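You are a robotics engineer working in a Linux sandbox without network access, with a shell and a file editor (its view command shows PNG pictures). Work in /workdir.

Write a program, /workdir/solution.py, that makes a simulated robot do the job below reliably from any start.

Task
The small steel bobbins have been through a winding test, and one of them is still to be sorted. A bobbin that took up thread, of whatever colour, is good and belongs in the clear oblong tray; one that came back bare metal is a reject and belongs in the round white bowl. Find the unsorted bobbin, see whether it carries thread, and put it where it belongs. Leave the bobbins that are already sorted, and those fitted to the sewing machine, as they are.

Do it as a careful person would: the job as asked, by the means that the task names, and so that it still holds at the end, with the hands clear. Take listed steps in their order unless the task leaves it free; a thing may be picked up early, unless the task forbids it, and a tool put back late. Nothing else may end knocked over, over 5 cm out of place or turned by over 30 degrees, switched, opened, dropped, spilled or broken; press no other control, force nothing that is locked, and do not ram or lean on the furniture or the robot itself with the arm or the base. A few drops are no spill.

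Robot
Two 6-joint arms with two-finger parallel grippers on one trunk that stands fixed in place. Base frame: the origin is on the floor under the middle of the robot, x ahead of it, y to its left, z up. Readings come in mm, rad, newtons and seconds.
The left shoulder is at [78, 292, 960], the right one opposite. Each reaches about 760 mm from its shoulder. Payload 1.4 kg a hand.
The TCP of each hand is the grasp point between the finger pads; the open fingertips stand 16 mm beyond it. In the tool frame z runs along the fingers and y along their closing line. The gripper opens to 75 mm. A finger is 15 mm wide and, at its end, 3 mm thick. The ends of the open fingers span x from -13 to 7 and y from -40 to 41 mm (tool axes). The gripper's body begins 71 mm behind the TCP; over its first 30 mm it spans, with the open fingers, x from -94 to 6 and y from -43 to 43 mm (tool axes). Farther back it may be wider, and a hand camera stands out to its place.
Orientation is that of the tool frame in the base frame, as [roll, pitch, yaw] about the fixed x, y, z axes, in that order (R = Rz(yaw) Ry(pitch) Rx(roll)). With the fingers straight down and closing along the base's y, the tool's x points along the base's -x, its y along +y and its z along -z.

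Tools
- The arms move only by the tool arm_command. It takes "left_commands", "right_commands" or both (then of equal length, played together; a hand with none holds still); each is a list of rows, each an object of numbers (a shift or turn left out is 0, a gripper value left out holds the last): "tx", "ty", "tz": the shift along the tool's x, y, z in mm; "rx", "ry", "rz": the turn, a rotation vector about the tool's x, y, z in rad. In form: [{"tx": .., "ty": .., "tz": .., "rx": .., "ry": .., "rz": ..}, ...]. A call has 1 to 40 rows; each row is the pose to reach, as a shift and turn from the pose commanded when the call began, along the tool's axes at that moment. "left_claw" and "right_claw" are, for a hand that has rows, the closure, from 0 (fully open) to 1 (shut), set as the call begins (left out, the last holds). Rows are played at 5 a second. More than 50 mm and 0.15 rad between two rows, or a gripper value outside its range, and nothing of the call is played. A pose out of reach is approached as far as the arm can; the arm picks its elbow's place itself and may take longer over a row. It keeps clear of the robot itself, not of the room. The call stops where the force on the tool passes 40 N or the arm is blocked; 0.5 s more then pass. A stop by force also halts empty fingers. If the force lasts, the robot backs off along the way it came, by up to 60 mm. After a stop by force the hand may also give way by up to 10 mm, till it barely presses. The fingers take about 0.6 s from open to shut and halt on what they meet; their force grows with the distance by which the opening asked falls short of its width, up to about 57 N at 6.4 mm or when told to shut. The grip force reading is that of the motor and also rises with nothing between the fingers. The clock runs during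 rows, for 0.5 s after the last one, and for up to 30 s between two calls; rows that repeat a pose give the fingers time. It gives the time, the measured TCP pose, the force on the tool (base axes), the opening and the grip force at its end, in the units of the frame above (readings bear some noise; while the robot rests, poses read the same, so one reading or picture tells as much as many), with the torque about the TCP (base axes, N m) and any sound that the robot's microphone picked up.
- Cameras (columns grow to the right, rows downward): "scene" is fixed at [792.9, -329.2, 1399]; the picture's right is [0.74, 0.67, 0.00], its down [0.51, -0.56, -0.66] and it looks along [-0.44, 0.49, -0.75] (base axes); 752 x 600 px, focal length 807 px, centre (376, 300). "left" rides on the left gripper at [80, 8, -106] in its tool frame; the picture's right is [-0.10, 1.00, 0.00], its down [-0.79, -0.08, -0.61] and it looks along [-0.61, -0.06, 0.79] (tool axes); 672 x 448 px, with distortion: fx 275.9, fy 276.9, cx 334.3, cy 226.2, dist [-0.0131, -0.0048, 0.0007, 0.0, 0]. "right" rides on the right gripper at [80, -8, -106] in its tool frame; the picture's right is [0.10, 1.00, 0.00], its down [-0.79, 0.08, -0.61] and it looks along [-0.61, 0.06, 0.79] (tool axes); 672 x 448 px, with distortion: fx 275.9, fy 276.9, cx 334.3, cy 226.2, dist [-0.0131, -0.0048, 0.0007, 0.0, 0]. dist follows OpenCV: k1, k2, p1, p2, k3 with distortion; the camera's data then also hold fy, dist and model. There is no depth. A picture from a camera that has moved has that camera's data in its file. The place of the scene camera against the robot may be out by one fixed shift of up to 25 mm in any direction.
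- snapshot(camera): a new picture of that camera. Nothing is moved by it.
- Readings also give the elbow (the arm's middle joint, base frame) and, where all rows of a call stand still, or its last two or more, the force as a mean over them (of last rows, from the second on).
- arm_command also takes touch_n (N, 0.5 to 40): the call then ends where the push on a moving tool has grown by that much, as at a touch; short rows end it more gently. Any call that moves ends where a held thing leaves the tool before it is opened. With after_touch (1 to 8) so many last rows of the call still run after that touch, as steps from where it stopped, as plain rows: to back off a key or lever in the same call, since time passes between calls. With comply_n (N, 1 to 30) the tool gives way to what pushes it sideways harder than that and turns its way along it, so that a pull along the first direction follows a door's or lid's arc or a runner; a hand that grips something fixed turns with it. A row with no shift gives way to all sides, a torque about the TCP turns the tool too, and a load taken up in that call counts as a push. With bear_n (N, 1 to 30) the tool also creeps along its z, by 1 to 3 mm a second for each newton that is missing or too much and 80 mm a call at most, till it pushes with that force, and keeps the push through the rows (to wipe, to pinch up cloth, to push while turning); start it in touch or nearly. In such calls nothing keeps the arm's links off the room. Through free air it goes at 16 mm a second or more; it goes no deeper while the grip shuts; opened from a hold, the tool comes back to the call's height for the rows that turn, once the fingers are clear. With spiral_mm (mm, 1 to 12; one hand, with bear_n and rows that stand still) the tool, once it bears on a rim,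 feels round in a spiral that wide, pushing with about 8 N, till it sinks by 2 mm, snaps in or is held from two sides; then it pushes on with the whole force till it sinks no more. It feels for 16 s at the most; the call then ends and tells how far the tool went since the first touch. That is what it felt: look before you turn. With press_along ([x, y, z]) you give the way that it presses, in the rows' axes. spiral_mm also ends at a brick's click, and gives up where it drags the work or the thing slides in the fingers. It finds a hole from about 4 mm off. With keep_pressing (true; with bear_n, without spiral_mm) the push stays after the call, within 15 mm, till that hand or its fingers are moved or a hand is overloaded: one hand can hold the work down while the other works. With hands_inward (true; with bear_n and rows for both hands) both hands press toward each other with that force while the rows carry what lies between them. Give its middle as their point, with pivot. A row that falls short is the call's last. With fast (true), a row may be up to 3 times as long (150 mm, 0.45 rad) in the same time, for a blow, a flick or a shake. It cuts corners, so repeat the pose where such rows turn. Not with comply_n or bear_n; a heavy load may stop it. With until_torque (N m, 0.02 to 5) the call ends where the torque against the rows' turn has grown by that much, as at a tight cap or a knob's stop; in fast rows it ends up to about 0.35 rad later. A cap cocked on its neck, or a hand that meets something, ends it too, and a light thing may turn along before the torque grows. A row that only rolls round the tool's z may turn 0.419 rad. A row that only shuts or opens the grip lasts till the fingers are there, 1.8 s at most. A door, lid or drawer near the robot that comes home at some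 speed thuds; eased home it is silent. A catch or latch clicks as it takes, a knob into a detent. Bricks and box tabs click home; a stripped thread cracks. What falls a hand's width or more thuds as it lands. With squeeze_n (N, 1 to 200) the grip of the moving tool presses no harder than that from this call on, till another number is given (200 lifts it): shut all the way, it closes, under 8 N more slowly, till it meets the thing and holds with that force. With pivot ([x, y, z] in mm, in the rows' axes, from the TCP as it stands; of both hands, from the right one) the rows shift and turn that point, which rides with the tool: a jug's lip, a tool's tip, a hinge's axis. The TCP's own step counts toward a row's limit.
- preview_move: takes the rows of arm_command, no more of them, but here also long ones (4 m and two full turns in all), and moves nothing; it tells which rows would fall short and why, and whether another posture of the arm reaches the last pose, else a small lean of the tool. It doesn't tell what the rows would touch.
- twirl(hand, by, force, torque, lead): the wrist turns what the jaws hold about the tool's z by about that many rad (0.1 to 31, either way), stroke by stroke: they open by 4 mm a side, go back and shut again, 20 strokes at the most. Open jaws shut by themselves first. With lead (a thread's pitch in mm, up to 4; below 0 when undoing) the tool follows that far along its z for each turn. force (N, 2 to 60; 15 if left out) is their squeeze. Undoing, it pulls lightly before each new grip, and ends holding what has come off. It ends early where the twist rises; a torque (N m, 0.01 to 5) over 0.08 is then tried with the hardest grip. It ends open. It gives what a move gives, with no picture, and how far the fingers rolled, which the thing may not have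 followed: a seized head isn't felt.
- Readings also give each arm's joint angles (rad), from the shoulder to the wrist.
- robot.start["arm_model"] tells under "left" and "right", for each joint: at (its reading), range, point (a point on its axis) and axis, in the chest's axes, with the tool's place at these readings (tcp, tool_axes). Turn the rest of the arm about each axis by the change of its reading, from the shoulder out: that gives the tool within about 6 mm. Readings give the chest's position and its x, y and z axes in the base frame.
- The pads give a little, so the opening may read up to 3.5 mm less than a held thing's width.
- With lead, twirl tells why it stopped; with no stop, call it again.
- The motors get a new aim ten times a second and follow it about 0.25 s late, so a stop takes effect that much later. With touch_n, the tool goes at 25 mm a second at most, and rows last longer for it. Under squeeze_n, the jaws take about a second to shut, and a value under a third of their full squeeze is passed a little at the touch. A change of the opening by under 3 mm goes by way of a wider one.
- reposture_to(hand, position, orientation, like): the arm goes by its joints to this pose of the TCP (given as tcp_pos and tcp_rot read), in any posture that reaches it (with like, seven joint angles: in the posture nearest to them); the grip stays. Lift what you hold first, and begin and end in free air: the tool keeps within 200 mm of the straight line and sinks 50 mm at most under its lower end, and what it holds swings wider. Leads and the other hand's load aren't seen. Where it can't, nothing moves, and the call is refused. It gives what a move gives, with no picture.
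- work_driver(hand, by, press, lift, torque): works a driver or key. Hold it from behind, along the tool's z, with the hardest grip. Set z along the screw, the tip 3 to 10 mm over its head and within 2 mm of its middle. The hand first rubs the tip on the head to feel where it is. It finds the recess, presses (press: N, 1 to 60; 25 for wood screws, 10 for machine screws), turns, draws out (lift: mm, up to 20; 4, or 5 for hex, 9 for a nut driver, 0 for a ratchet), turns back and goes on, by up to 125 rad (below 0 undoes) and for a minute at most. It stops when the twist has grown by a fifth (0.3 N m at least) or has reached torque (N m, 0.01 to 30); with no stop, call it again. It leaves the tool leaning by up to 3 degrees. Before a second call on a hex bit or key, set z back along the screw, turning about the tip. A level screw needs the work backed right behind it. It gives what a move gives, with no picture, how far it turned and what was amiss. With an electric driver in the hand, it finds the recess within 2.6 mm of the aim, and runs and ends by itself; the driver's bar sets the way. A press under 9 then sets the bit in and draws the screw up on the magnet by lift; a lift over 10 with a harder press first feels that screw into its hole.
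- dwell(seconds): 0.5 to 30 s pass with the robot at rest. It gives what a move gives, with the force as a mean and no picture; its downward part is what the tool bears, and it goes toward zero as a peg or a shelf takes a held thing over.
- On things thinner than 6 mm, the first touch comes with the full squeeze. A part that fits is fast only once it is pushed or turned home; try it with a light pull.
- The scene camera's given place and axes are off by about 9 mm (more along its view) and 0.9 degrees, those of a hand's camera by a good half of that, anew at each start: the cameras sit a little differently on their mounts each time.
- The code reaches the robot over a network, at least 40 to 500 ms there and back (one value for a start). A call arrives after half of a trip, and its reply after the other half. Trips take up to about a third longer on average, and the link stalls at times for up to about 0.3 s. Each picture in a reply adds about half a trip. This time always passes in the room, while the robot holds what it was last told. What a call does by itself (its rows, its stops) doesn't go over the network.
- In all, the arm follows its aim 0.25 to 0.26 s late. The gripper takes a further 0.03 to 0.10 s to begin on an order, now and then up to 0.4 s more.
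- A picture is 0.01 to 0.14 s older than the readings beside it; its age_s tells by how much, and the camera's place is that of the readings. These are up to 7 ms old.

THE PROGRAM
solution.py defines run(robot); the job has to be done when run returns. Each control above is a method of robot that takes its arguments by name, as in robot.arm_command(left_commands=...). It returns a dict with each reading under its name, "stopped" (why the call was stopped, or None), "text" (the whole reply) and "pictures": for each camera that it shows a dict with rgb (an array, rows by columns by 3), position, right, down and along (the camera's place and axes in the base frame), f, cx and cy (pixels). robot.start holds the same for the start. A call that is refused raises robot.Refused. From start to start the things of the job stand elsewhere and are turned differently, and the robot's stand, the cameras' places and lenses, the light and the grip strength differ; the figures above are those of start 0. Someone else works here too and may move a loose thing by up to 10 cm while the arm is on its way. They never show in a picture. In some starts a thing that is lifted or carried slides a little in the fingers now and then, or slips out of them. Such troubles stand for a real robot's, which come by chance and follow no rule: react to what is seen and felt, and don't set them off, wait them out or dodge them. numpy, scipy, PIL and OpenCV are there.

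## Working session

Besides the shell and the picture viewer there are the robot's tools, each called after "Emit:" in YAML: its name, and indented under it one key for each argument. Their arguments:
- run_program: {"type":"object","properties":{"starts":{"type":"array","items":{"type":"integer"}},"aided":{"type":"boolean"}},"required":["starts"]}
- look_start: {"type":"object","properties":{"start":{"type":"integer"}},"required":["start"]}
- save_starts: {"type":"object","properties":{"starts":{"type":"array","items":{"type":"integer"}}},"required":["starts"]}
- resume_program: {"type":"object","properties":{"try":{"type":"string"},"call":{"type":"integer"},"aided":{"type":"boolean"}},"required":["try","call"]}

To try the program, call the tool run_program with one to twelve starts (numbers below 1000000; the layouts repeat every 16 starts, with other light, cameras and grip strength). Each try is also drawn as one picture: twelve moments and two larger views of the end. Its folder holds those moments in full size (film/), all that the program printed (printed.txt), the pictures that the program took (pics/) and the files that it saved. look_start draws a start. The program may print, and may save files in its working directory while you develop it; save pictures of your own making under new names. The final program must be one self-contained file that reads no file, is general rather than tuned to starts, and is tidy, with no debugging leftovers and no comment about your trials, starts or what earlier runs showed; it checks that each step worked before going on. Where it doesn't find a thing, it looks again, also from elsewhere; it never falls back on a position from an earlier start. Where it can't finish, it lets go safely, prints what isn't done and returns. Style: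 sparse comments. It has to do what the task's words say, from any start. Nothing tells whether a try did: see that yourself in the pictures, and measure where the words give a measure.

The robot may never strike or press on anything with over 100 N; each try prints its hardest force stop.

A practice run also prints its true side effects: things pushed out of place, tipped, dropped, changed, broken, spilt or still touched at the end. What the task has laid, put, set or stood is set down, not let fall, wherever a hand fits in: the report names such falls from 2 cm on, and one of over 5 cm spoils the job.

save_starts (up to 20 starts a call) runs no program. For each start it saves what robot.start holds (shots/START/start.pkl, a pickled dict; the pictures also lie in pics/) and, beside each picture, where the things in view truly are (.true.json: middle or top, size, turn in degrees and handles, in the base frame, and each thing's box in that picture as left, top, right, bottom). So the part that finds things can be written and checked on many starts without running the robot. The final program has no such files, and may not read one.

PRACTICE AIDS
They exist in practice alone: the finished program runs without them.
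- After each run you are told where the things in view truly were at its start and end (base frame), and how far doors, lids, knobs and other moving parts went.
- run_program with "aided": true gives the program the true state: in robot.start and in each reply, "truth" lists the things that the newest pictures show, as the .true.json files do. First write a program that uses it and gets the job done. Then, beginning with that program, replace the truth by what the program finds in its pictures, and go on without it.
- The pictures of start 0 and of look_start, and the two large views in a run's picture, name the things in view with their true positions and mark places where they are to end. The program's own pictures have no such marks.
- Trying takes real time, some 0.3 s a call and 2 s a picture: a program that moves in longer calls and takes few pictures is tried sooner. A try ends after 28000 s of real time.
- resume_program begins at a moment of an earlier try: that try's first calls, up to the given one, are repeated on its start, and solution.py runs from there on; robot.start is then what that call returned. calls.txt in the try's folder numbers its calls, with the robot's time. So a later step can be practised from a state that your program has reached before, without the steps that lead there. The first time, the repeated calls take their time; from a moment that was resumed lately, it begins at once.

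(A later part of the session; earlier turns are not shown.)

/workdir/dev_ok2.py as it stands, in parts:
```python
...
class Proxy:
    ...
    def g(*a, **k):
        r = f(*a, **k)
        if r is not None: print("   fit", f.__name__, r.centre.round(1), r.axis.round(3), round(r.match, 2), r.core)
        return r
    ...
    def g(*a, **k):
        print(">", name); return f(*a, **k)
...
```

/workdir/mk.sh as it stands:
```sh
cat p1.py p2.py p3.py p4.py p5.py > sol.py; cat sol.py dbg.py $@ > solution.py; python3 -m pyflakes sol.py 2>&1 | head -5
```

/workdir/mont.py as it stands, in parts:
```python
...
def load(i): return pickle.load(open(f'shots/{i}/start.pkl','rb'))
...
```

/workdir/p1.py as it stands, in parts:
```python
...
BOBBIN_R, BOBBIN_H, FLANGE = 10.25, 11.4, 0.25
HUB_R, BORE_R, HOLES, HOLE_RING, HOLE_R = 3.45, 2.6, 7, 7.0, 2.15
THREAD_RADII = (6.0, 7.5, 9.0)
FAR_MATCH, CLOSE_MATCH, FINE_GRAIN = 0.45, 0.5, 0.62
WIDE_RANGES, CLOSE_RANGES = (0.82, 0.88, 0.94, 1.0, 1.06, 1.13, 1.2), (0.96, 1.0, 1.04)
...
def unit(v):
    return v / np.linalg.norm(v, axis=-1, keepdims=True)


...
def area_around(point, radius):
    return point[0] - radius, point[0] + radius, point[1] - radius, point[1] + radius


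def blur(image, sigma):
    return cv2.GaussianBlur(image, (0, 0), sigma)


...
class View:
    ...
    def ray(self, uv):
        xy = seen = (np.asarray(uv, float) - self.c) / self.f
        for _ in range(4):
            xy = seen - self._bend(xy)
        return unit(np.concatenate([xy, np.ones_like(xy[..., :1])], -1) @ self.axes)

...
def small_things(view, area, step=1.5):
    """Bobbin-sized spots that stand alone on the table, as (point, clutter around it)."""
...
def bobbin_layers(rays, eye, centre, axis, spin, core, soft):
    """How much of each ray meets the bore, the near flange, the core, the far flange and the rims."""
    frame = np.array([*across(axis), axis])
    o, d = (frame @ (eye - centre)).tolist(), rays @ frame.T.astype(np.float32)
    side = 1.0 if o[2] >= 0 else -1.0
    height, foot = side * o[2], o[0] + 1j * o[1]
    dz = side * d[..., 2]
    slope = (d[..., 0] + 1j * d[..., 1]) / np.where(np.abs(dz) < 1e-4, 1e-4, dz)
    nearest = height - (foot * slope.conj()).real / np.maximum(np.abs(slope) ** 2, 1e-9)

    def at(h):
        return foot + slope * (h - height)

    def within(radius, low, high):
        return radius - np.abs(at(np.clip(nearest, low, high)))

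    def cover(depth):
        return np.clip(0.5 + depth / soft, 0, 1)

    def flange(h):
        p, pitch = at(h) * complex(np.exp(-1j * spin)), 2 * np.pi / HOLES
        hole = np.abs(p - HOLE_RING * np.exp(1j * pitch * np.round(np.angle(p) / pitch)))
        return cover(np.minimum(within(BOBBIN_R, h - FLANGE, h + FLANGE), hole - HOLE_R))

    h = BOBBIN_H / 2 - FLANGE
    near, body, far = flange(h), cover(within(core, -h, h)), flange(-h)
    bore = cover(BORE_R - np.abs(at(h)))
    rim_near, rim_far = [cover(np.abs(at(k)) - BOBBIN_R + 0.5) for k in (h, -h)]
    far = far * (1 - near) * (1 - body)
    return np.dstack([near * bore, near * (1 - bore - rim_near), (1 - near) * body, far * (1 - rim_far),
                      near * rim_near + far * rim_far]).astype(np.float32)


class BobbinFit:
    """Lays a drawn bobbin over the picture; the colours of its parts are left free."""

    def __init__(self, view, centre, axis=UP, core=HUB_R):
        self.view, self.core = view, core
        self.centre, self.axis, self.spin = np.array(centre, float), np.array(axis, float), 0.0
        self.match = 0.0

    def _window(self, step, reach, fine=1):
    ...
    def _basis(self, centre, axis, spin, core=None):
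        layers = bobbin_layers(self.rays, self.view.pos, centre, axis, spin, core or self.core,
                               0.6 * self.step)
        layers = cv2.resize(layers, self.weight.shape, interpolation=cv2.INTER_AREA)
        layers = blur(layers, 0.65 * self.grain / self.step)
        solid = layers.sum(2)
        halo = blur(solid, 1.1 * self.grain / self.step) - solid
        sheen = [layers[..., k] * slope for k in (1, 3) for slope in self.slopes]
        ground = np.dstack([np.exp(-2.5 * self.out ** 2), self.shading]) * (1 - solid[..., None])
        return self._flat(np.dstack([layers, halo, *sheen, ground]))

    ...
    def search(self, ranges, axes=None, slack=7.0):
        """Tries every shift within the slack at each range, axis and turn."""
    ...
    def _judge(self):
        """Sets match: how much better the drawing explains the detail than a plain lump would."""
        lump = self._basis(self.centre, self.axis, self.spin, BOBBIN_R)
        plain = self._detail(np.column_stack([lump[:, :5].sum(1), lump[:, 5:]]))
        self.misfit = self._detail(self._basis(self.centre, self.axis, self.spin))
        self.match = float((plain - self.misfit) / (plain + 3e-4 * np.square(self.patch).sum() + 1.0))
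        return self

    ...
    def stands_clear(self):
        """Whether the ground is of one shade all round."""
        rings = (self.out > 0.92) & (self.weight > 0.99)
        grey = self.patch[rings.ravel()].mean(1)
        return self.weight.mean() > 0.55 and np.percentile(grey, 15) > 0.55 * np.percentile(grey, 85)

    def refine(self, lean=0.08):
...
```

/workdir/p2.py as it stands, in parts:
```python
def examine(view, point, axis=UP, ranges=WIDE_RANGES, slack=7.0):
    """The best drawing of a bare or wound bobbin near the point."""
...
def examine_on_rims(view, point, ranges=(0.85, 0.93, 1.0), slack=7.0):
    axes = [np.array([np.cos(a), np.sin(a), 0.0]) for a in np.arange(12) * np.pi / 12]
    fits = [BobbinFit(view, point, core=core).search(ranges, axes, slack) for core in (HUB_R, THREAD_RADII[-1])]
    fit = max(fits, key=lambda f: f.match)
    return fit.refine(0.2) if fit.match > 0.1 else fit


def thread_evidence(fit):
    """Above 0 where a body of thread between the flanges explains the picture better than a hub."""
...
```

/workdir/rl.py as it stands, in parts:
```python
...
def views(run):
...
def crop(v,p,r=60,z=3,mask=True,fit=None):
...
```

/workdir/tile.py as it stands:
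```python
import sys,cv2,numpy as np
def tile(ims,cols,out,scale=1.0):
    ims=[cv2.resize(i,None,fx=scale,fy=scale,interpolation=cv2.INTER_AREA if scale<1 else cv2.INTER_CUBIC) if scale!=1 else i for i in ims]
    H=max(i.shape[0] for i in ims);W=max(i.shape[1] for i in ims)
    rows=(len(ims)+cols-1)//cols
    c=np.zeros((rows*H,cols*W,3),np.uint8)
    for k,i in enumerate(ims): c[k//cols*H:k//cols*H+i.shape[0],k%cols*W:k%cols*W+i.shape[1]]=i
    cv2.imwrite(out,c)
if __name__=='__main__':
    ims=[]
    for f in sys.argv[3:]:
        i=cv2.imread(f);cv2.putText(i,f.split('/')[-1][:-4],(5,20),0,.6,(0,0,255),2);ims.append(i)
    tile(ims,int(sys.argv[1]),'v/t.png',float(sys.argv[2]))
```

```bash
cd /workdir && sed -n 14,135p runs/014_start2/full.txt | cut -c1-130
```

```text
  #7 snap right
   find bowl -
   fit loose_bobbin [429.7  -6.2 753.6] [-0.007  0.009  1.   ] 0.87 3.45
   find bowl -
  #8 r t43.3 pos[424.8, -9.3, 818.4] F[-0.5, -0.8, 1.9] o74.9   err [-2.9 -1.5 -4. ] tilt 22
  #9 snap right
   fit track [429.9  -6.3 754.2] [-0.007  0.01   1.   ] 0.89 3.45
  #10 r t45.4 pos[423.6, -9.9, 817.3] F[1.8, 0.7, -0.3] o42.1   err [-1.2 -0.6 -1.1] tilt 21
  #11 r t46.9 pos[425.5, -8.8, 785.6] F[-3.5, -2.6, 2.3] o42.1   err [-2.5 -1.  -2.4] tilt 21
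  #12 snap right
   fit track [429.4  -6.1 754.8] [0.002 0.017 1.   ] 0.91 3.45
   evidence -0.76
   evidence -1.07
  #13 r t51.2 pos[424.9, -7.9, 868.3] F[1.1, -0.5, -2.8] o42.1   err [-0.6  0.9 -1.7] tilt 21
> prepare_tray
  #14 snap scene
   find tray -
  #15 r t62.4 pos[423.6, -8.1, 880.1] F[-0.1, -0.3, -2.1] o42.1   err [-1.3 -0.2  0.1] tilt 21
  #16 r t66.2 pos[271.3, -361.9, 970.9] F[-0.1, 1.5, -2.9] o42.1   err [ 1.3 -1.9  0.9] tilt 5
  #17 snap scene
   find tray -
  #18 l t78.3 pos[403.1, 201.0, 937.8] F[-3.9, 1.2, -1.4] o75.1   err [ 3.1  1.  -2.2] tilt 15
  #19 snap left
   find tray [769.  140.5 714.7] [-0.01 -0.06] [769.1 140.9 708.7]
  #20 l t91.8 pos[673.8, 160.3, 922.6] F[-8.4, 1.9, -0.5] o75.1   err [ 1.3 -2.3  1.6] tilt 46
  #21 snap left
   find tray [756.9 131.4 731.5] [-0.   -0.05] [756.9 131.7 725.5]
  #22 snap left
  #23 snap scene
   find bowl [ 475.9 -158.1  781.1] [0.   0.03] [ 475.8 -159.2  744.1]
   fit loose_bobbin [423.4  -5.3 739. ] [-0.028  0.014  1.   ] 0.82 3.45
  #24 l t109.7 pos[431.1, -18.1, 870.1] F[4.0, -2.1, -1.1] o75.1   err [-0.5 -4.5  0.1] tilt 36
  #25 snap left
Looking again: no bobbin under the hand
> let_go
  #26 snap left
  #27 snap scene
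   find bowl [ 475.4 -157.8  780.6] [-0.    0.03] [ 475.5 -158.9  743.6]
   fit loose_bobbin [423.5  -5.4 739.1] [-0.033  0.017  0.999] 0.82 3.45
  #28 l t139.0 pos[430.4, -11.3, 866.2] F[2.6, -3.4, -1.2] o75.1   err [-1.2  2.3 -3.8] tilt 36
  #29 snap left
Looking again: no bobbin under the hand
> let_go
  #30 snap left
  #31 snap scene
  #32 l t161.6 pos[431.5, -12.0, 882.1] F[1.5, -2.8, -1.3] o75.1   err [ 1.1 -0.7  2.1] tilt 36
  #33 l t165.5 pos[265.8, 362.6, 971.0] F[-2.0, -1.6, -0.3] o75.1   err [-4.2  2.6  1. ] tilt 5
  #34 snap scene
  #35 l t177.6 pos[399.2, 202.6, 941.7] F[-3.2, 0.2, -1.0] o75.1   err [-0.8  2.6  1.7] tilt 15
  #36 snap left
   find bowl [ 481.5 -155.2  759.6] [ 0.04 -0.02] [ 480.  -154.3  722.7]
   fit loose_bobbin [ 4.255e+02 -6.000e-01  7.363e+02] [ 0.04  -0.05   0.998] 0.82 3.45
  #37 l t182.6 pos[411.5, 16.5, 873.6] F[1.5, -1.3, 1.8] o75.1   err [-0.5 -3.7  3.6] tilt 36
  #38 snap left
   find bowl [ 488.  -151.   770.1] [ 0.02 -0.03] [ 487.4 -149.8  733.1]
   fit loose_bobbin [431.5   0.  743.6] [ 0.024 -0.045  0.999] 0.88 3.45
   find bowl [ 487.6 -150.5  770.4] [ 0.02 -0.03] [ 487.  -149.2  733.4]
  #39 l t197.4 pos[422.4, 6.5, 801.5] F[-3.0, 2.6, 1.9] o75.1   err [ -3.9   2.3 -10.5] tilt 36
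  #40 snap left
   fit track [432.3  -3.8 745.6] [ 0.036 -0.046  0.998] 0.88 3.45
  #41 l t199.8 pos[425.2, 5.3, 804.2] F[-2.4, 2.4, 0.3] o41.9   err [ 2.8 -1.2  2.7] tilt 35
  #42 l t201.2 pos[430.2, -0.2, 780.8] F[-1.3, 1.9, 2.1] o41.9   err [ 2.9 -0.4  1.7] tilt 35
  #43 snap left
   fit track [432.3  -5.3 746.5] [ 0.035 -0.046  0.998] 0.87 3.45
   evidence -1.14
   evidence -1.18
> grasp
  #44 l t204.8 pos[425.7, -0.4, 759.7] F[-1.4, 1.7, 4.2] o41.9   err [-1.7  1.  -0.3] tilt 35
  #45 snap left
   fit track [432.6  -5.6 746.5] [ 0.034 -0.046  0.998] 0.86 3.45
  #46 l t207.2 pos[426.1, -0.1, 759.8] F[-1.2, 1.3, 0.6] o21.4   err [0.4 0.3 0.1] tilt 34
  #47 l t209.2 pos[427.0, -1.9, 821.1] F[1.4, -1.1, -2.6] o19.6   err [ 1.2 -1.7  1.4] tilt 34
> deliver
  #48 l t214.2 pos[748.2, 90.2, 825.4] F[-9.1, 2.0, 1.6] o19.6   err [ 1.6 -3.8  5.5] tilt 62
  #49 snap left
   find tray [753.  131.1 747.4] [ 0.05 -0.02] [754.7  89.3 740.7]
  #50 l t218.9 pos[739.7, 94.3, 798.8] F[-6.1, 1.3, 2.2] o19.6   err [-2.1  0.9 -5.3] tilt 60
  #51 snap left
   find tray -
  #52 snap scene
   find tray -
  #53 l t234.8 pos[735.9, 94.8, 871.7] F[6.2, -1.3, -2.4] o19.6   err [-3.8  0.5 -8.3] tilt 60
  #54 l t239.6 pos[273.8, 361.1, 977.0] F[2.9, 0.3, 0.1] o19.4   err [3.8 1.1 7. ] tilt 5
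  #55 snap scene
   find tray -
  #56 l t252.4 pos[395.3, 200.1, 933.7] F[-6.4, 2.3, -2.6] o19.4   err [-4.7  0.1 -6.3] tilt 15
  #57 snap left
   find tray -
  #58 l t265.1 pos[402.1, 21.2, 938.2] F[-4.3, 4.1, -1.1] o19.4   err [ 2.1  1.2 -1.8] tilt 15
  #59 snap left
   find tray [747.1 161.4 747.7] [-0.1   0.08] [740.5 119.6 744.3]
  #60 l t280.0 pos[724.8, 119.5, 816.9] F[-8.8, 2.2, 1.9] o19.4   err [-3.7 -3.5 -4.4] tilt 53
  #61 snap left
   find tray [751.8 133.  747.1] [ 0.05 -0.02] [752.9  91.2 740.4]
  #62 l t284.8 pos[740.5, 94.1, 803.4] F[-2.4, 1.1, 1.2] o19.4   err [ 0.5 -1.2 -0.4] tilt 60
  #63 snap left
   find tray [752.5 128.1 747.6] [ 0.05 -0.02] [754.1  86.3 740.9]
> set_down
  #64 l t289.1 pos[743.6, 90.2, 770.6] F[-6.2, 2.1, 1.8] o19.4   err [ 2.5 -0.2  2.3] tilt 60
  #65 l t290.3 pos[741.7, 90.5, 768.4] F[4.0, -1.0, -1.8] o19.4   err [0.6 0.1 0.1] tilt 60
  #66 l t291.5 pos[743.3, 90.0, 768.1] F[-16.0, 4.0, 4.1] o19.4   err [ 2.2 -0.4  3.2] tilt 60
  #67 l t292.7 pos[741.5, 90.6, 764.1] F[-0.4, 0.1, 0.3] o19.4   err [0.4 0.2 1. ] tilt 60
  #68 l t293.9 pos[741.9, 90.0, 763.1] F[-8.4, 2.5, 3.5] o19.4   err [ 0.8 -0.4  2.5] tilt 60
  #69 l t295.2 pos[742.3, 90.5, 763.7] F[-1.1, 1.3, 2.0] o19.4   err [1.2 0.1 4.1] tilt 60
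  #70 l t296.4 pos[742.2, 90.3, 763.2] F[-3.8, 1.3, 2.4] o19.4   err [ 1.1 -0.1  4.5] tilt 60
  #71 l t298.1 pos[744.1, 90.4, 766.3] F[0.1, 0.7, -0.2] o27.2   err [1.9 0.1 3.1] tilt 60
  #72 l t300.1 pos[741.4, 91.2, 827.2] F[3.8, -0.6, -3.4] o27.3   err [-2.7  0.8 -9.1] tilt 60
> arrived
  #73 l t301.5 pos[740.5, 91.1, 846.5] F[3.4, -1.2, -2.2] o27.3   err [-0.9 -0.1 -3.5] tilt 60
  #74 l t305.3 pos[677.8, 109.6, 851.9] F[7.1, -1.4, -0.6] o74.9   err [ 1.2 -0.5  0.9] tilt 46
  #75 snap left
   find tray [760.1 130.8 737.9] [ 0.01 -0.03] [761.2  89.  730.8]
  #76 l t313.6 pos[672.7, 115.6, 883.4] F[6.9, -2.4, -0.5] o74.9   err [ 0.6 -0.2  2.4] tilt 46
  #77 snap left
   find tray [751.2 129.6 735.6] [-0.13 -0.15] [759.9  89.6 724.4]
  #78 l t321.4 pos[680.8, 113.1, 837.8] F[-11.1, 3.7, 0.9] o74.9   err [-1.5  0.2  1.8] tilt 46
  #79 snap left
   find tray [746.8 140.3 746.8] [ 0.06 -0.01] [747.   98.4 740.3]
  #80 l t328.9 pos[682.6, 113.1, 868.1] F[-0.5, -0.7, -1.1] o74.9   err [ 1.8  0.  -1.9] tilt 46
  #81 snap left
  #82 snap scene
> arrived
```

View /workdir/runs/014_start4/film.png

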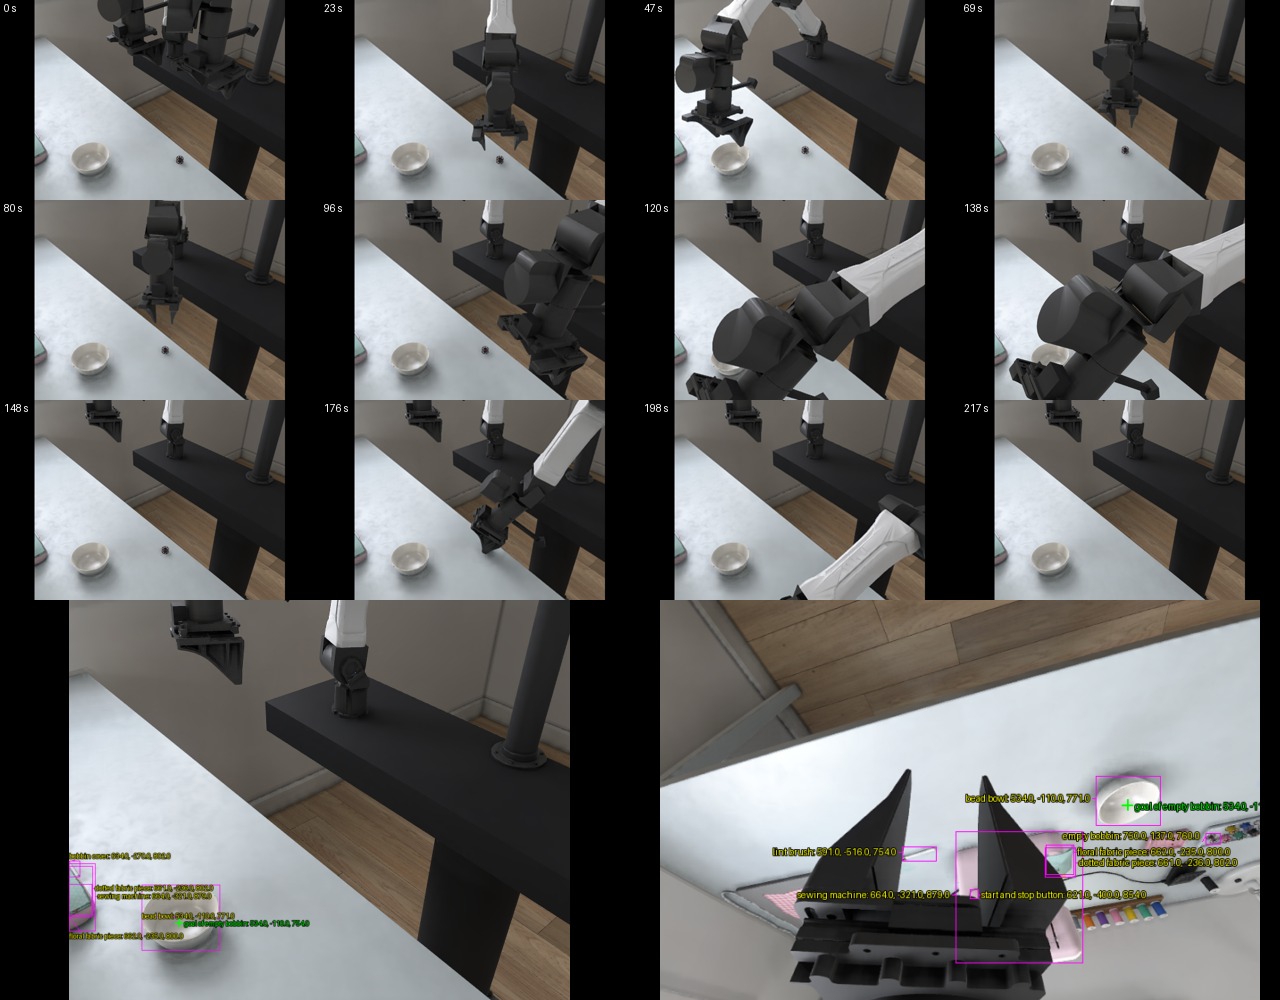

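```bash
cd /workdir && export OMP_NUM_THREADS=1 OPENBLAS_NUM_THREADS=1 && cat > t18.py <<'E'
from rl import *
ims=[]
for run,ns in(('014_start2',(21,49,51,61,63,75,77,79)),):
  for n,cam,a,v,after in views(run):
    if n in ns:
        im=v.rgb.astype(np.uint8)[:,:,::-1].copy()
        cv2.putText(im,str(n),(5,20),0,.7,(0,0,255),2)
        ims.append(im[:330,30:640])
    if n>80:break
for n,cam,a,v,after in views('014_start6'):
    if 0<n<5:
        ims.append(v.rgb.astype(np.uint8)[:330,30:640,::-1].copy())
        for p,cl in small_things(v,area_around([600,290],190)):
            f=examine(v,p);g=examine_on_rims(v,p)
            print(n,p.round(),round(cl,2),round(f.match,2),f.core,round(g.match,2),g.core,round(f.grain,2),f.stands_clear())
tile(ims,3,'v/t.png',1.0)
E
python3 t18.py
```

```text
3 [607. 290. 756.] 0.0 0.02 9.0 -0.02 9.0 0.77 True
3 [571. 455. 756.] 0.02 -0.28 3.45 0.55 3.45 0.67 False
3 [600. 193. 756.] 0.02 0.01 3.45 0.06 3.45 0.87 True
3 [595. 385. 756.] 0.17 -0.18 3.45 -0.0 3.45 0.77 True
3 [717. 136. 756.] 0.22 -0.03 3.45 0.11 3.45 1.12 True
3 [669. 322. 756.] 0.29 0.07 9.0 0.06 9.0 1.09 False
3 [595. 372. 756.] 0.23 -0.11 3.45 0.01 9.0 0.8 True
3 [746. 159. 756.] 0.22 0.36 9.0 0.15 3.45 1.24 True
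4 [607. 290. 756.] 0.0 -0.02 9.0 -0.01 9.0 0.86 True
4 [571. 455. 756.] 0.02 -0.25 3.45 0.57 3.45 0.67 False
4 [600. 193. 756.] 0.02 0.01 9.0 0.06 3.45 0.86 True
4 [596. 385. 756.] 0.17 -0.12 3.45 0.18 3.45 0.77 True
4 [717. 135. 756.] 0.21 0.03 3.45 0.13 3.45 1.25 True
4 [669. 322. 756.] 0.3 -0.0 9.0 0.07 9.0 1.09 False
4 [595. 373. 756.] 0.24 -0.11 9.0 0.01 9.0 0.78 True
4 [745. 159. 756.] 0.22 0.41 9.0 0.15 3.45 1.22 True
```

View /workdir/v/t.png

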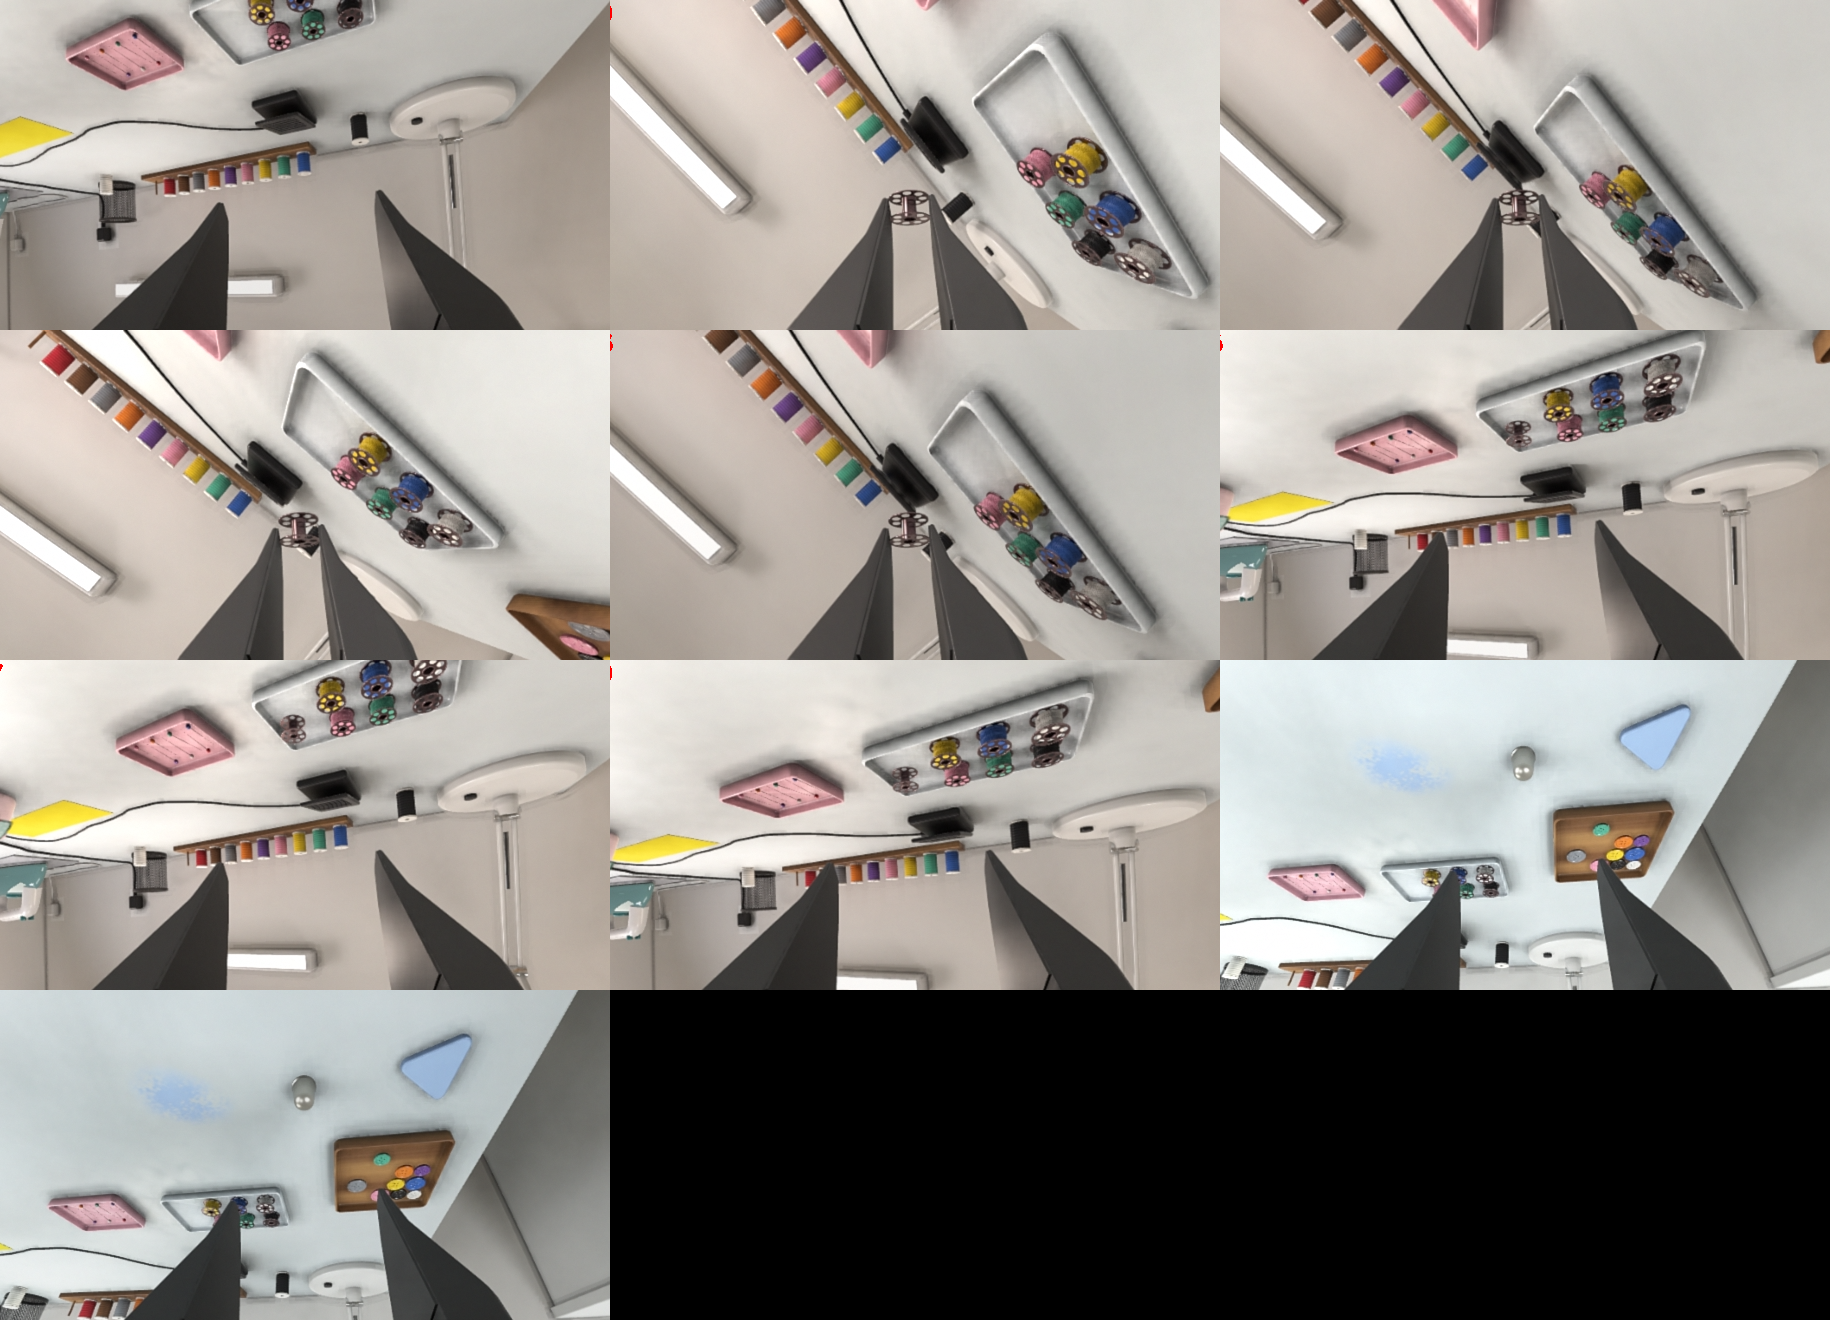

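```bash
cd /workdir && export OMP_NUM_THREADS=1 OPENBLAS_NUM_THREADS=1 && cat > t19.py <<'E'
from rl import *
ims=[]
PX={49:dict(yellow=(500,160),blue=(530,215),white=(563,262),pink=(455,166),green=(484,209),black=(513,247)),75:dict(yellow=(368,75),blue=(416,58),white=(473,43),bare=(328,104),black=(470,78)),79:dict(yellow=(365,92),blue=(413,79),white=(469,62),bare=(325,120))}
for n,cam,a,v,after in views('014_start2'):
    for name,uv in PX.get(n,{}).items():
        r=v.ray(uv);p=v.pos+r*(748-v.pos[2])/r[2]
        f=examine(v,p)
        e=thread_evidence(f)
        print(n,name,f.centre.round(),f.axis.round(2),f.core,round(f.match,2),'ev',round(e,2),round(f.grain,2))
        im=crop(v,f.centre,fit=f,r=40);cv2.putText(im,f'{name} {f.match:.2f} {e:.2f}',(3,15),0,.5,(0,0,255),1);ims.append(im)
    if n>80:break
tile(ims,5,'v/t.png',1.0)
E
python3 t19.py
```

```text
49 yellow [738. 118. 749.] [0.06 0.   1.  ] 3.45 0.26 ev 0.24 0.43
49 blue [757. 168. 721.] [0. 0. 1.] 9.0 0.06 ev -0.1 0.57
49 white [736. 181. 750.] [0.05 0.01 1.  ] 3.45 0.32 ev 0.13 0.51
49 pink [773. 120. 747.] [ 0.03 -0.    1.  ] 3.45 0.39 ev -0.05 0.59
49 green [770. 151. 748.] [ 0.06 -0.01  1.  ] 3.45 0.28 ev 0.03 0.6
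49 black [774. 187. 745.] [0.04 0.   1.  ] 9.0 0.21 ev 0.33 0.65
75 yellow [734. 122. 747.] [ 0.05 -0.02  1.  ] 3.45 0.32 ev 0.07 0.67
75 blue [725. 153. 742.] [0. 0. 1.] 9.0 0.1 ev -0.1 0.6
75 white [732. 184. 749.] [ 0.04 -0.01  1.  ] 9.0 0.28 ev 0.28 0.56
75 bare [755.  84. 747.] [ 0.04 -0.    1.  ] 3.45 0.37 ev -0.24 0.79
75 black [778. 188. 739.] [0. 0. 1.] 9.0 0.07 ev 0.14 0.74
79 yellow [740. 122. 744.] [ 0.06 -0.02  1.  ] 3.45 0.28 ev 0.06 0.68
79 blue [709. 158. 755.] [0. 0. 1.] 3.45 0.15 ev -0.07 0.53
79 white [735. 187. 748.] [ 0.06 -0.02  1.  ] 3.45 0.19 ev 0.22 0.58
79 bare [755.  86. 747.] [ 0.04 -0.01  1.  ] 3.45 0.37 ev -0.26 0.77
```

View /workdir/v/t.png

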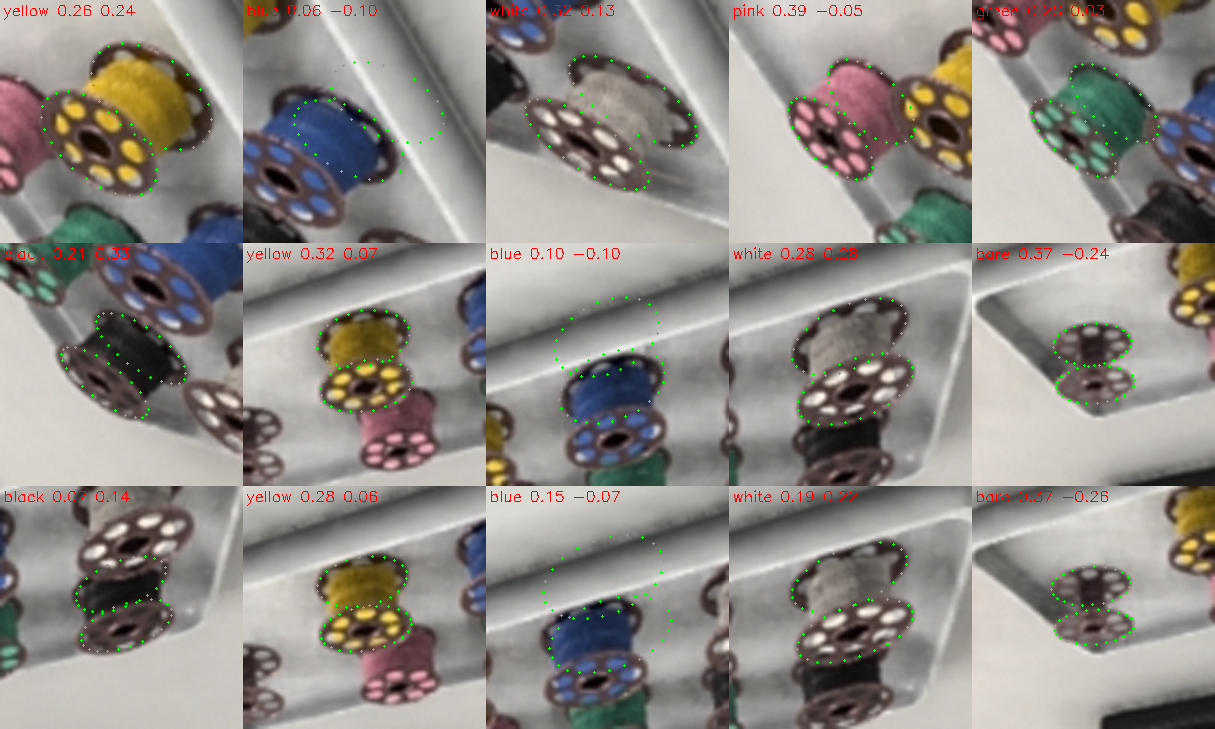

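```bash
cd /workdir && export OMP_NUM_THREADS=1 OPENBLAS_NUM_THREADS=1 && python3 - <<'E'
s=open('p1.py').read()
s=s.replace('"""How much of each ray meets the bore, the near flange, the core, the far flange and the rims."""','"""How much of each ray meets the near flange, the core\'s side, the far flange, core end, bore and rims."""')
old=s[s.index("    near, body, far = flange(h)"):s.index("class BobbinFit")]
new='''    near, body, far = flange(h), cover(within(core, -h, h)), flange(-h)
    bore, end = [cover(radius - np.abs(at(h))) for radius in (BORE_R, core)]
    rim_near, rim_far = [cover(np.abs(at(k)) - BOBBIN_R + 0.5) for k in (h, -h)]
    far = far * (1 - near) * (1 - body)
    return np.dstack([near * (1 - bore - rim_near), (1 - near) * (body - end), far * (1 - rim_far),
                      (1 - near) * end, near * bore, near * rim_near + far * rim_far]).astype(np.float32)


'''
s=s.replace(old,new)
s=s.replace("for k in (1, 3) for slope","for k in range(3) for slope")
s=s.replace("lump[:, :5].sum(1), lump[:, 5:]","lump[:, :6].sum(1), lump[:, 6:]")
s=s.replace("THREAD_RADII = (6.0, 7.5, 9.0)","THREAD_RADII = (5.5, 6.5, 7.5, 9.3, 8.4)")
open('p1.py','w').write(s)
E
sh mk.sh 2>/dev/null >/dev/null
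cat > t20.py <<'E'
from rl import *
ims=[];out=[]
PX={49:dict(yellow=(500,160),blue=(530,215),white=(563,262),pink=(455,166),green=(484,209),black=(513,247)),75:dict(yellow=(368,75),blue=(416,58),white=(473,43)),79:dict(yellow=(365,92),blue=(413,79),white=(469,62)),61:dict(yellow=(398,124),blue=(441,162),white=(478,198),green=(411,172))}
rng=np.random.default_rng(0)
for n,cam,a,v,after in views('014_start2'):
    for name,uv in PX.get(n,{}).items():
        r=v.ray(uv);p=v.pos+r*(748-v.pos[2])/r[2]
        fs=[BobbinFit(v,p,unit(np.array([.05,0,1])),c).search((.96,1,1.04),slack=2.5).refine() for c in (7.5,8.4)]
        f=max(fs,key=lambda f:f.match)
        H,W=v.grey.shape
        rays=v.ray(np.dstack(np.meshgrid(np.arange(W),np.arange(H))).astype(float)).astype(np.float32)
        m=blur(bobbin_layers(rays,v.pos,f.centre,f.axis,f.spin,f.core+0.2,0.3).sum(2),0.5)[...,None]
        g=v.pos+rays*((f.centre[2]-5.7-v.pos[2])/np.minimum(rays[...,2:],-1e-3))
        sh=1-0.35*np.exp(-np.square(np.linalg.norm(g[...,:2]-f.centre[:2],axis=2)/14))[...,None]
        w=copy.copy(v);w.rgb=(m*v.rgb+(1-m)*(np.array([185,185,180])*sh+rng.normal(0,1.2,v.rgb.shape))).astype(np.float32);w.grey=w.rgb.mean(2)
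        out.append((n,name,w,f.centre))
    if n>80:break
pickle.dump(out,open('wound.pkl','wb'))
E
cat > t21.py <<'E'
from rl import *
import rl,__main__
ims=[]
for n,name,w,c in pickle.load(open('wound.pkl','rb')):
    f=examine(w,c+[2,-2,1]);e=thread_evidence(f)
    print(n,name,(f.centre-c).round(),f.core,round(f.match,2),'ev',round(e,2),round(f.grain,2))
    im=crop(w,f.centre,fit=f,r=40);cv2.putText(im,f'{name} {f.match:.2f} {e:.2f}',(3,15),0,.5,(0,0,255),1);ims.append(im)
tile(ims,6,'v/t.png',1.0)
E
python3 t20.py && python3 t21.py
```

```text
49 yellow [ 0.  0. -0.] 3.45 0.62 ev 0.99 0.46
49 blue [ 1.  1. -1.] 8.4 0.67 ev 0.67 0.48
49 white [ 1.  1. -1.] 3.45 0.62 ev 0.74 0.51
49 pink [ 1.  0. -0.] 8.4 0.78 ev 0.81 0.57
49 green [ 0.  0. -0.] 8.4 0.78 ev 1.05 0.59
49 black [ 8.  7. -5.] 8.4 0.54 ev 1.56 0.64
61 yellow [ 2.  0. -1.] 8.4 0.71 ev 1.01 0.55
61 blue [ 2.  1. -1.] 8.4 0.64 ev 1.04 0.56
61 white [ 2.  2. -2.] 3.45 0.64 ev 0.78 0.59
61 green [-0.  0.  0.] 8.4 0.64 ev 0.67 0.64
75 yellow [ 2. -0. -1.] 8.4 0.72 ev 0.97 0.67
75 blue [ 2. -0. -1.] 8.4 0.64 ev 0.91 0.62
75 white [ 3.  1. -2.] 3.45 0.65 ev 0.81 0.58
79 yellow [ 2. -0. -1.] 8.4 0.69 ev 0.83 0.67
79 blue [ 2. -0. -1.] 8.4 0.62 ev 0.58 0.62
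79 white [ 3.  1. -2.] 3.45 0.6 ev 0.58 0.58
```

View /workdir/v/t.png

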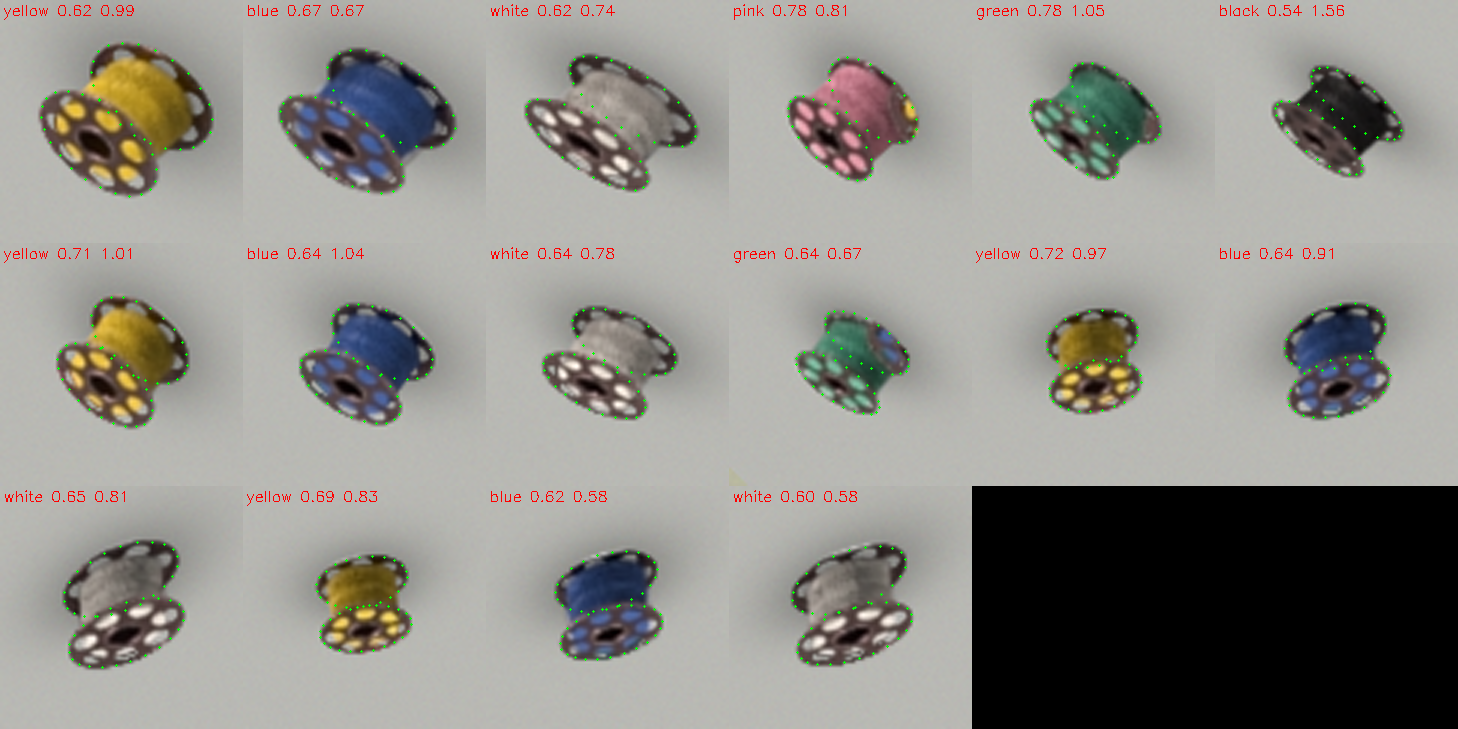

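```bash
cd /workdir && export OMP_NUM_THREADS=1 OPENBLAS_NUM_THREADS=1 && cat > t22.py <<'E'
from rl import *
from multiprocessing import Pool
cv2.setNumThreads(1)
def one(run):
    out=[]
    for n,cam,a,v,after in views(run):
        m=after and re.match(r'\s+fit track \[(.*?)\] \[(.*?)\] ([\d.]+)',after[0])
        if m and len(out)<7:
            c,ax=[np.array(m[k].split(),float) for k in(1,2)]
            f=examine(v,c+[2,-2,1],unit(ax),CLOSE_RANGES,9.0)
            ms=[]
            for core in (HUB_R,*sorted(THREAD_RADII)):
                o=copy.copy(f);o.core=core;ms.append(o.refine().misfit)
            out.append(f"{run} {n} h{a.pos[2]-c[2]:.0f} d{(f.centre-c).round(1)} m{f.match:.2f} (was {m[3]}) {np.log(ms[0]/np.array(ms[1:])).round(2)}")
    return out
if __name__=='__main__':
    for o in Pool(2).map(one,sys.argv[1:]): print('\n'.join(o))
E
python3 t22.py 013_start0 013_start22 013_start35 014_start1 014_start2 014_start4 014_start6 014_start9 014_start16
```

```text
013_start0 5 h67 d[-0.1  0.1  0.1] m0.83 (was 0.84) [-0.45 -0.87 -1.21 -1.41 -1.47]
013_start0 8 h33 d[-0.   0.2  0.1] m0.86 (was 0.87) [-0.39 -0.97 -1.4  -1.62 -1.73]
013_start0 10 h13 d[-0.1  0.2  0.1] m0.81 (was 0.82) [-0.62 -0.9  -1.12 -1.27 -1.34]
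013_start22 5 h73 d[0.4 0.1 0.2] m0.84 (was 0.85) [-0.07 -0.62 -1.15 -1.44 -1.54]
013_start22 8 h33 d[ 0.4 -0.1  0.4] m0.86 (was 0.85) [-0.24 -0.8  -1.32 -1.55 -1.47]
013_start22 10 h14 d[ 0.1 -0.5  0.7] m0.76 (was 0.76) [-0.31 -0.54 -0.74 -0.86 -0.79]
013_start35 5 h61 d[ 0.5 -0.1  0.6] m0.87 (was 0.87) [-0.44 -0.88 -1.28 -1.5  -1.59]
013_start35 8 h33 d[ 0.5 -0.1  0.5] m0.90 (was 0.9) [-0.42 -1.03 -1.55 -1.84 -1.97]
013_start35 10 h16 d[ 0.4 -0.1  0.7] m0.79 (was 0.81) [-0.41 -0.69 -0.96 -1.09 -1.12]
013_start35 33 h68 d[0.3 0.4 0.1] m0.90 (was 0.9) [-0.3  -1.12 -1.67 -2.04 -2.16]
013_start35 36 h32 d[0.3 0.4 0. ] m0.91 (was 0.91) [-0.5  -1.25 -1.75 -2.   -2.11]
013_start35 38 h16 d[0.3 0.4 0. ] m0.84 (was 0.84) [-0.4  -0.86 -1.18 -1.37 -1.48]
013_start35 40 h16 d[0.3 0.4 0. ] m0.83 (was 0.84) [-0.34 -0.78 -1.12 -1.36 -1.5 ]
014_start1 5 h65 d[0.5 0.2 0.6] m0.84 (was 0.85) [-0.72 -1.01 -1.24 -1.36 -1.41]
014_start1 9 h32 d[0.8 0.1 0.5] m0.73 (was 0.71) [-0.92 -1.01 -1.   -0.98 -0.97]
014_start1 11 h14 d[ 1.3 -0.2  0.3] m0.75 (was 0.75) [-1.11 -1.24 -1.24 -1.22 -1.2 ]
014_start1 24 h80 d[ 1.6 -1.6 10.5] m0.83 (was 0.73) [-0.33 -0.87 -1.22 -1.41 -1.56]
014_start1 27 h35 d[ 0.6 -1.4  0.2] m0.53 (was 0.7) [-0.01 -0.04 -0.05 -0.    0.11]
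014_start1 35 h78 d[ 1.7 -2.5  9.7] m0.84 (was 0.75) [-0.35 -0.91 -1.29 -1.51 -1.65]
014_start1 44 h71 d[ 0.3 -0.6  0.5] m0.84 (was 0.84) [-0.29 -0.89 -1.31 -1.51 -1.65]
014_start2 9 h64 d[ 0.4 -0.5 -0.3] m0.88 (was 0.89) [-0.26 -0.96 -1.46 -1.72 -1.84]
014_start2 12 h31 d[ 0.4 -0.6 -0.2] m0.92 (was 0.91) [-0.5  -1.3  -1.84 -2.12 -2.26]
014_start2 40 h57 d[ 0.9 -1.7  0.8] m0.87 (was 0.88) [-0.62 -0.99 -1.32 -1.5  -1.62]
014_start2 43 h35 d[ 1.  -1.7  0.9] m0.86 (was 0.87) [-0.72 -1.07 -1.38 -1.58 -1.69]
014_start2 45 h14 d[ 1.  -1.8  0.8] m0.84 (was 0.86) [-1.21 -1.41 -1.55 -1.65 -1.65]
014_start4 5 h66 d[-0.3 -0.1 -0.1] m0.86 (was 0.85) [-0.37 -0.98 -1.43 -1.73 -1.84]
014_start4 18 h67 d[-0.4 -0.1 -0. ] m0.84 (was 0.84) [-0.33 -0.87 -1.29 -1.51 -1.6 ]
014_start4 21 h31 d[-0.4 -0.1 -0.1] m0.85 (was 0.86) [-0.42 -0.96 -1.34 -1.52 -1.6 ]
014_start4 42 h64 d[ 0.  -0.9  1.2] m0.87 (was 0.88) [-0.8  -1.14 -1.44 -1.66 -1.78]
014_start4 45 h31 d[ 0.1 -1.2  1.1] m0.85 (was 0.87) [-1.14 -1.38 -1.56 -1.71 -1.8 ]
014_start4 47 h14 d[ 0.2 -1.2  1. ] m0.82 (was 0.84) [-1.27 -1.47 -1.58 -1.63 -1.66]
014_start6 11 h65 d[ 0.   0.4 -0.4] m0.90 (was 0.91) [-0.35 -1.17 -1.69 -2.05 -2.18]
014_start6 14 h34 d[-0.   0.4 -0.5] m0.87 (was 0.87) [-0.2  -0.9  -1.42 -1.68 -1.74]
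014_start6 16 h13 d[-0.   0.3 -0.5] m0.79 (was 0.8) [-0.29 -0.66 -0.96 -1.12 -1.17]
014_start9 5 h67 d[0.7 0.1 0.1] m0.86 (was 0.86) [-0.38 -0.82 -1.24 -1.44 -1.54]
014_start9 8 h32 d[ 0.8  0.3 -0.1] m0.90 (was 0.9) [-0.55 -1.19 -1.71 -1.97 -2.09]
014_start9 10 h14 d[0.8 0.1 0. ] m0.85 (was 0.85) [-0.6  -0.92 -1.2  -1.36 -1.44]
014_start9 30 h81 d[ 0.6 -0.2  0.2] m0.87 (was 0.86) [-0.58 -0.95 -1.33 -1.54 -1.64]
014_start9 33 h33 d[ 0.7 -0.1  0. ] m0.91 (was 0.91) [-0.93 -1.47 -1.89 -2.1  -2.21]
014_start9 35 h14 d[ 0.7 -0.1  0. ] m0.83 (was 0.86) [-0.66 -0.94 -1.17 -1.32 -1.45]
014_start16 5 h70 d[ 0.3 -0.8 -0.6] m0.93 (was 0.93) [-0.37 -1.18 -1.92 -2.45 -2.68]
014_start16 9 h33 d[ 0.3 -0.9 -0.6] m0.90 (was 0.9) [-0.54 -1.22 -1.7  -1.96 -2.1 ]
014_start16 11 h13 d[ 0.3 -0.8 -0.6] m0.82 (was 0.82) [-0.26 -0.76 -1.17 -1.37 -1.47]
014_start16 28 h73 d[ 0.4 -0.8 -0.6] m0.92 (was 0.9) [-0.54 -1.2  -1.77 -2.16 -2.35]
014_start16 33 h31 d[ 0.3 -0.8 -0.6] m0.90 (was 0.9) [-0.49 -1.13 -1.62 -1.85 -1.98]
014_start16 35 h17 d[ 0.3 -0.9 -0.4] m0.84 (was 0.84) [-0.4  -0.88 -1.27 -1.49 -1.61]
014_start16 37 h17 d[ 0.2 -0.9 -0.4] m0.84 (was 0.84) [-0.44 -0.92 -1.29 -1.51 -1.63]
```

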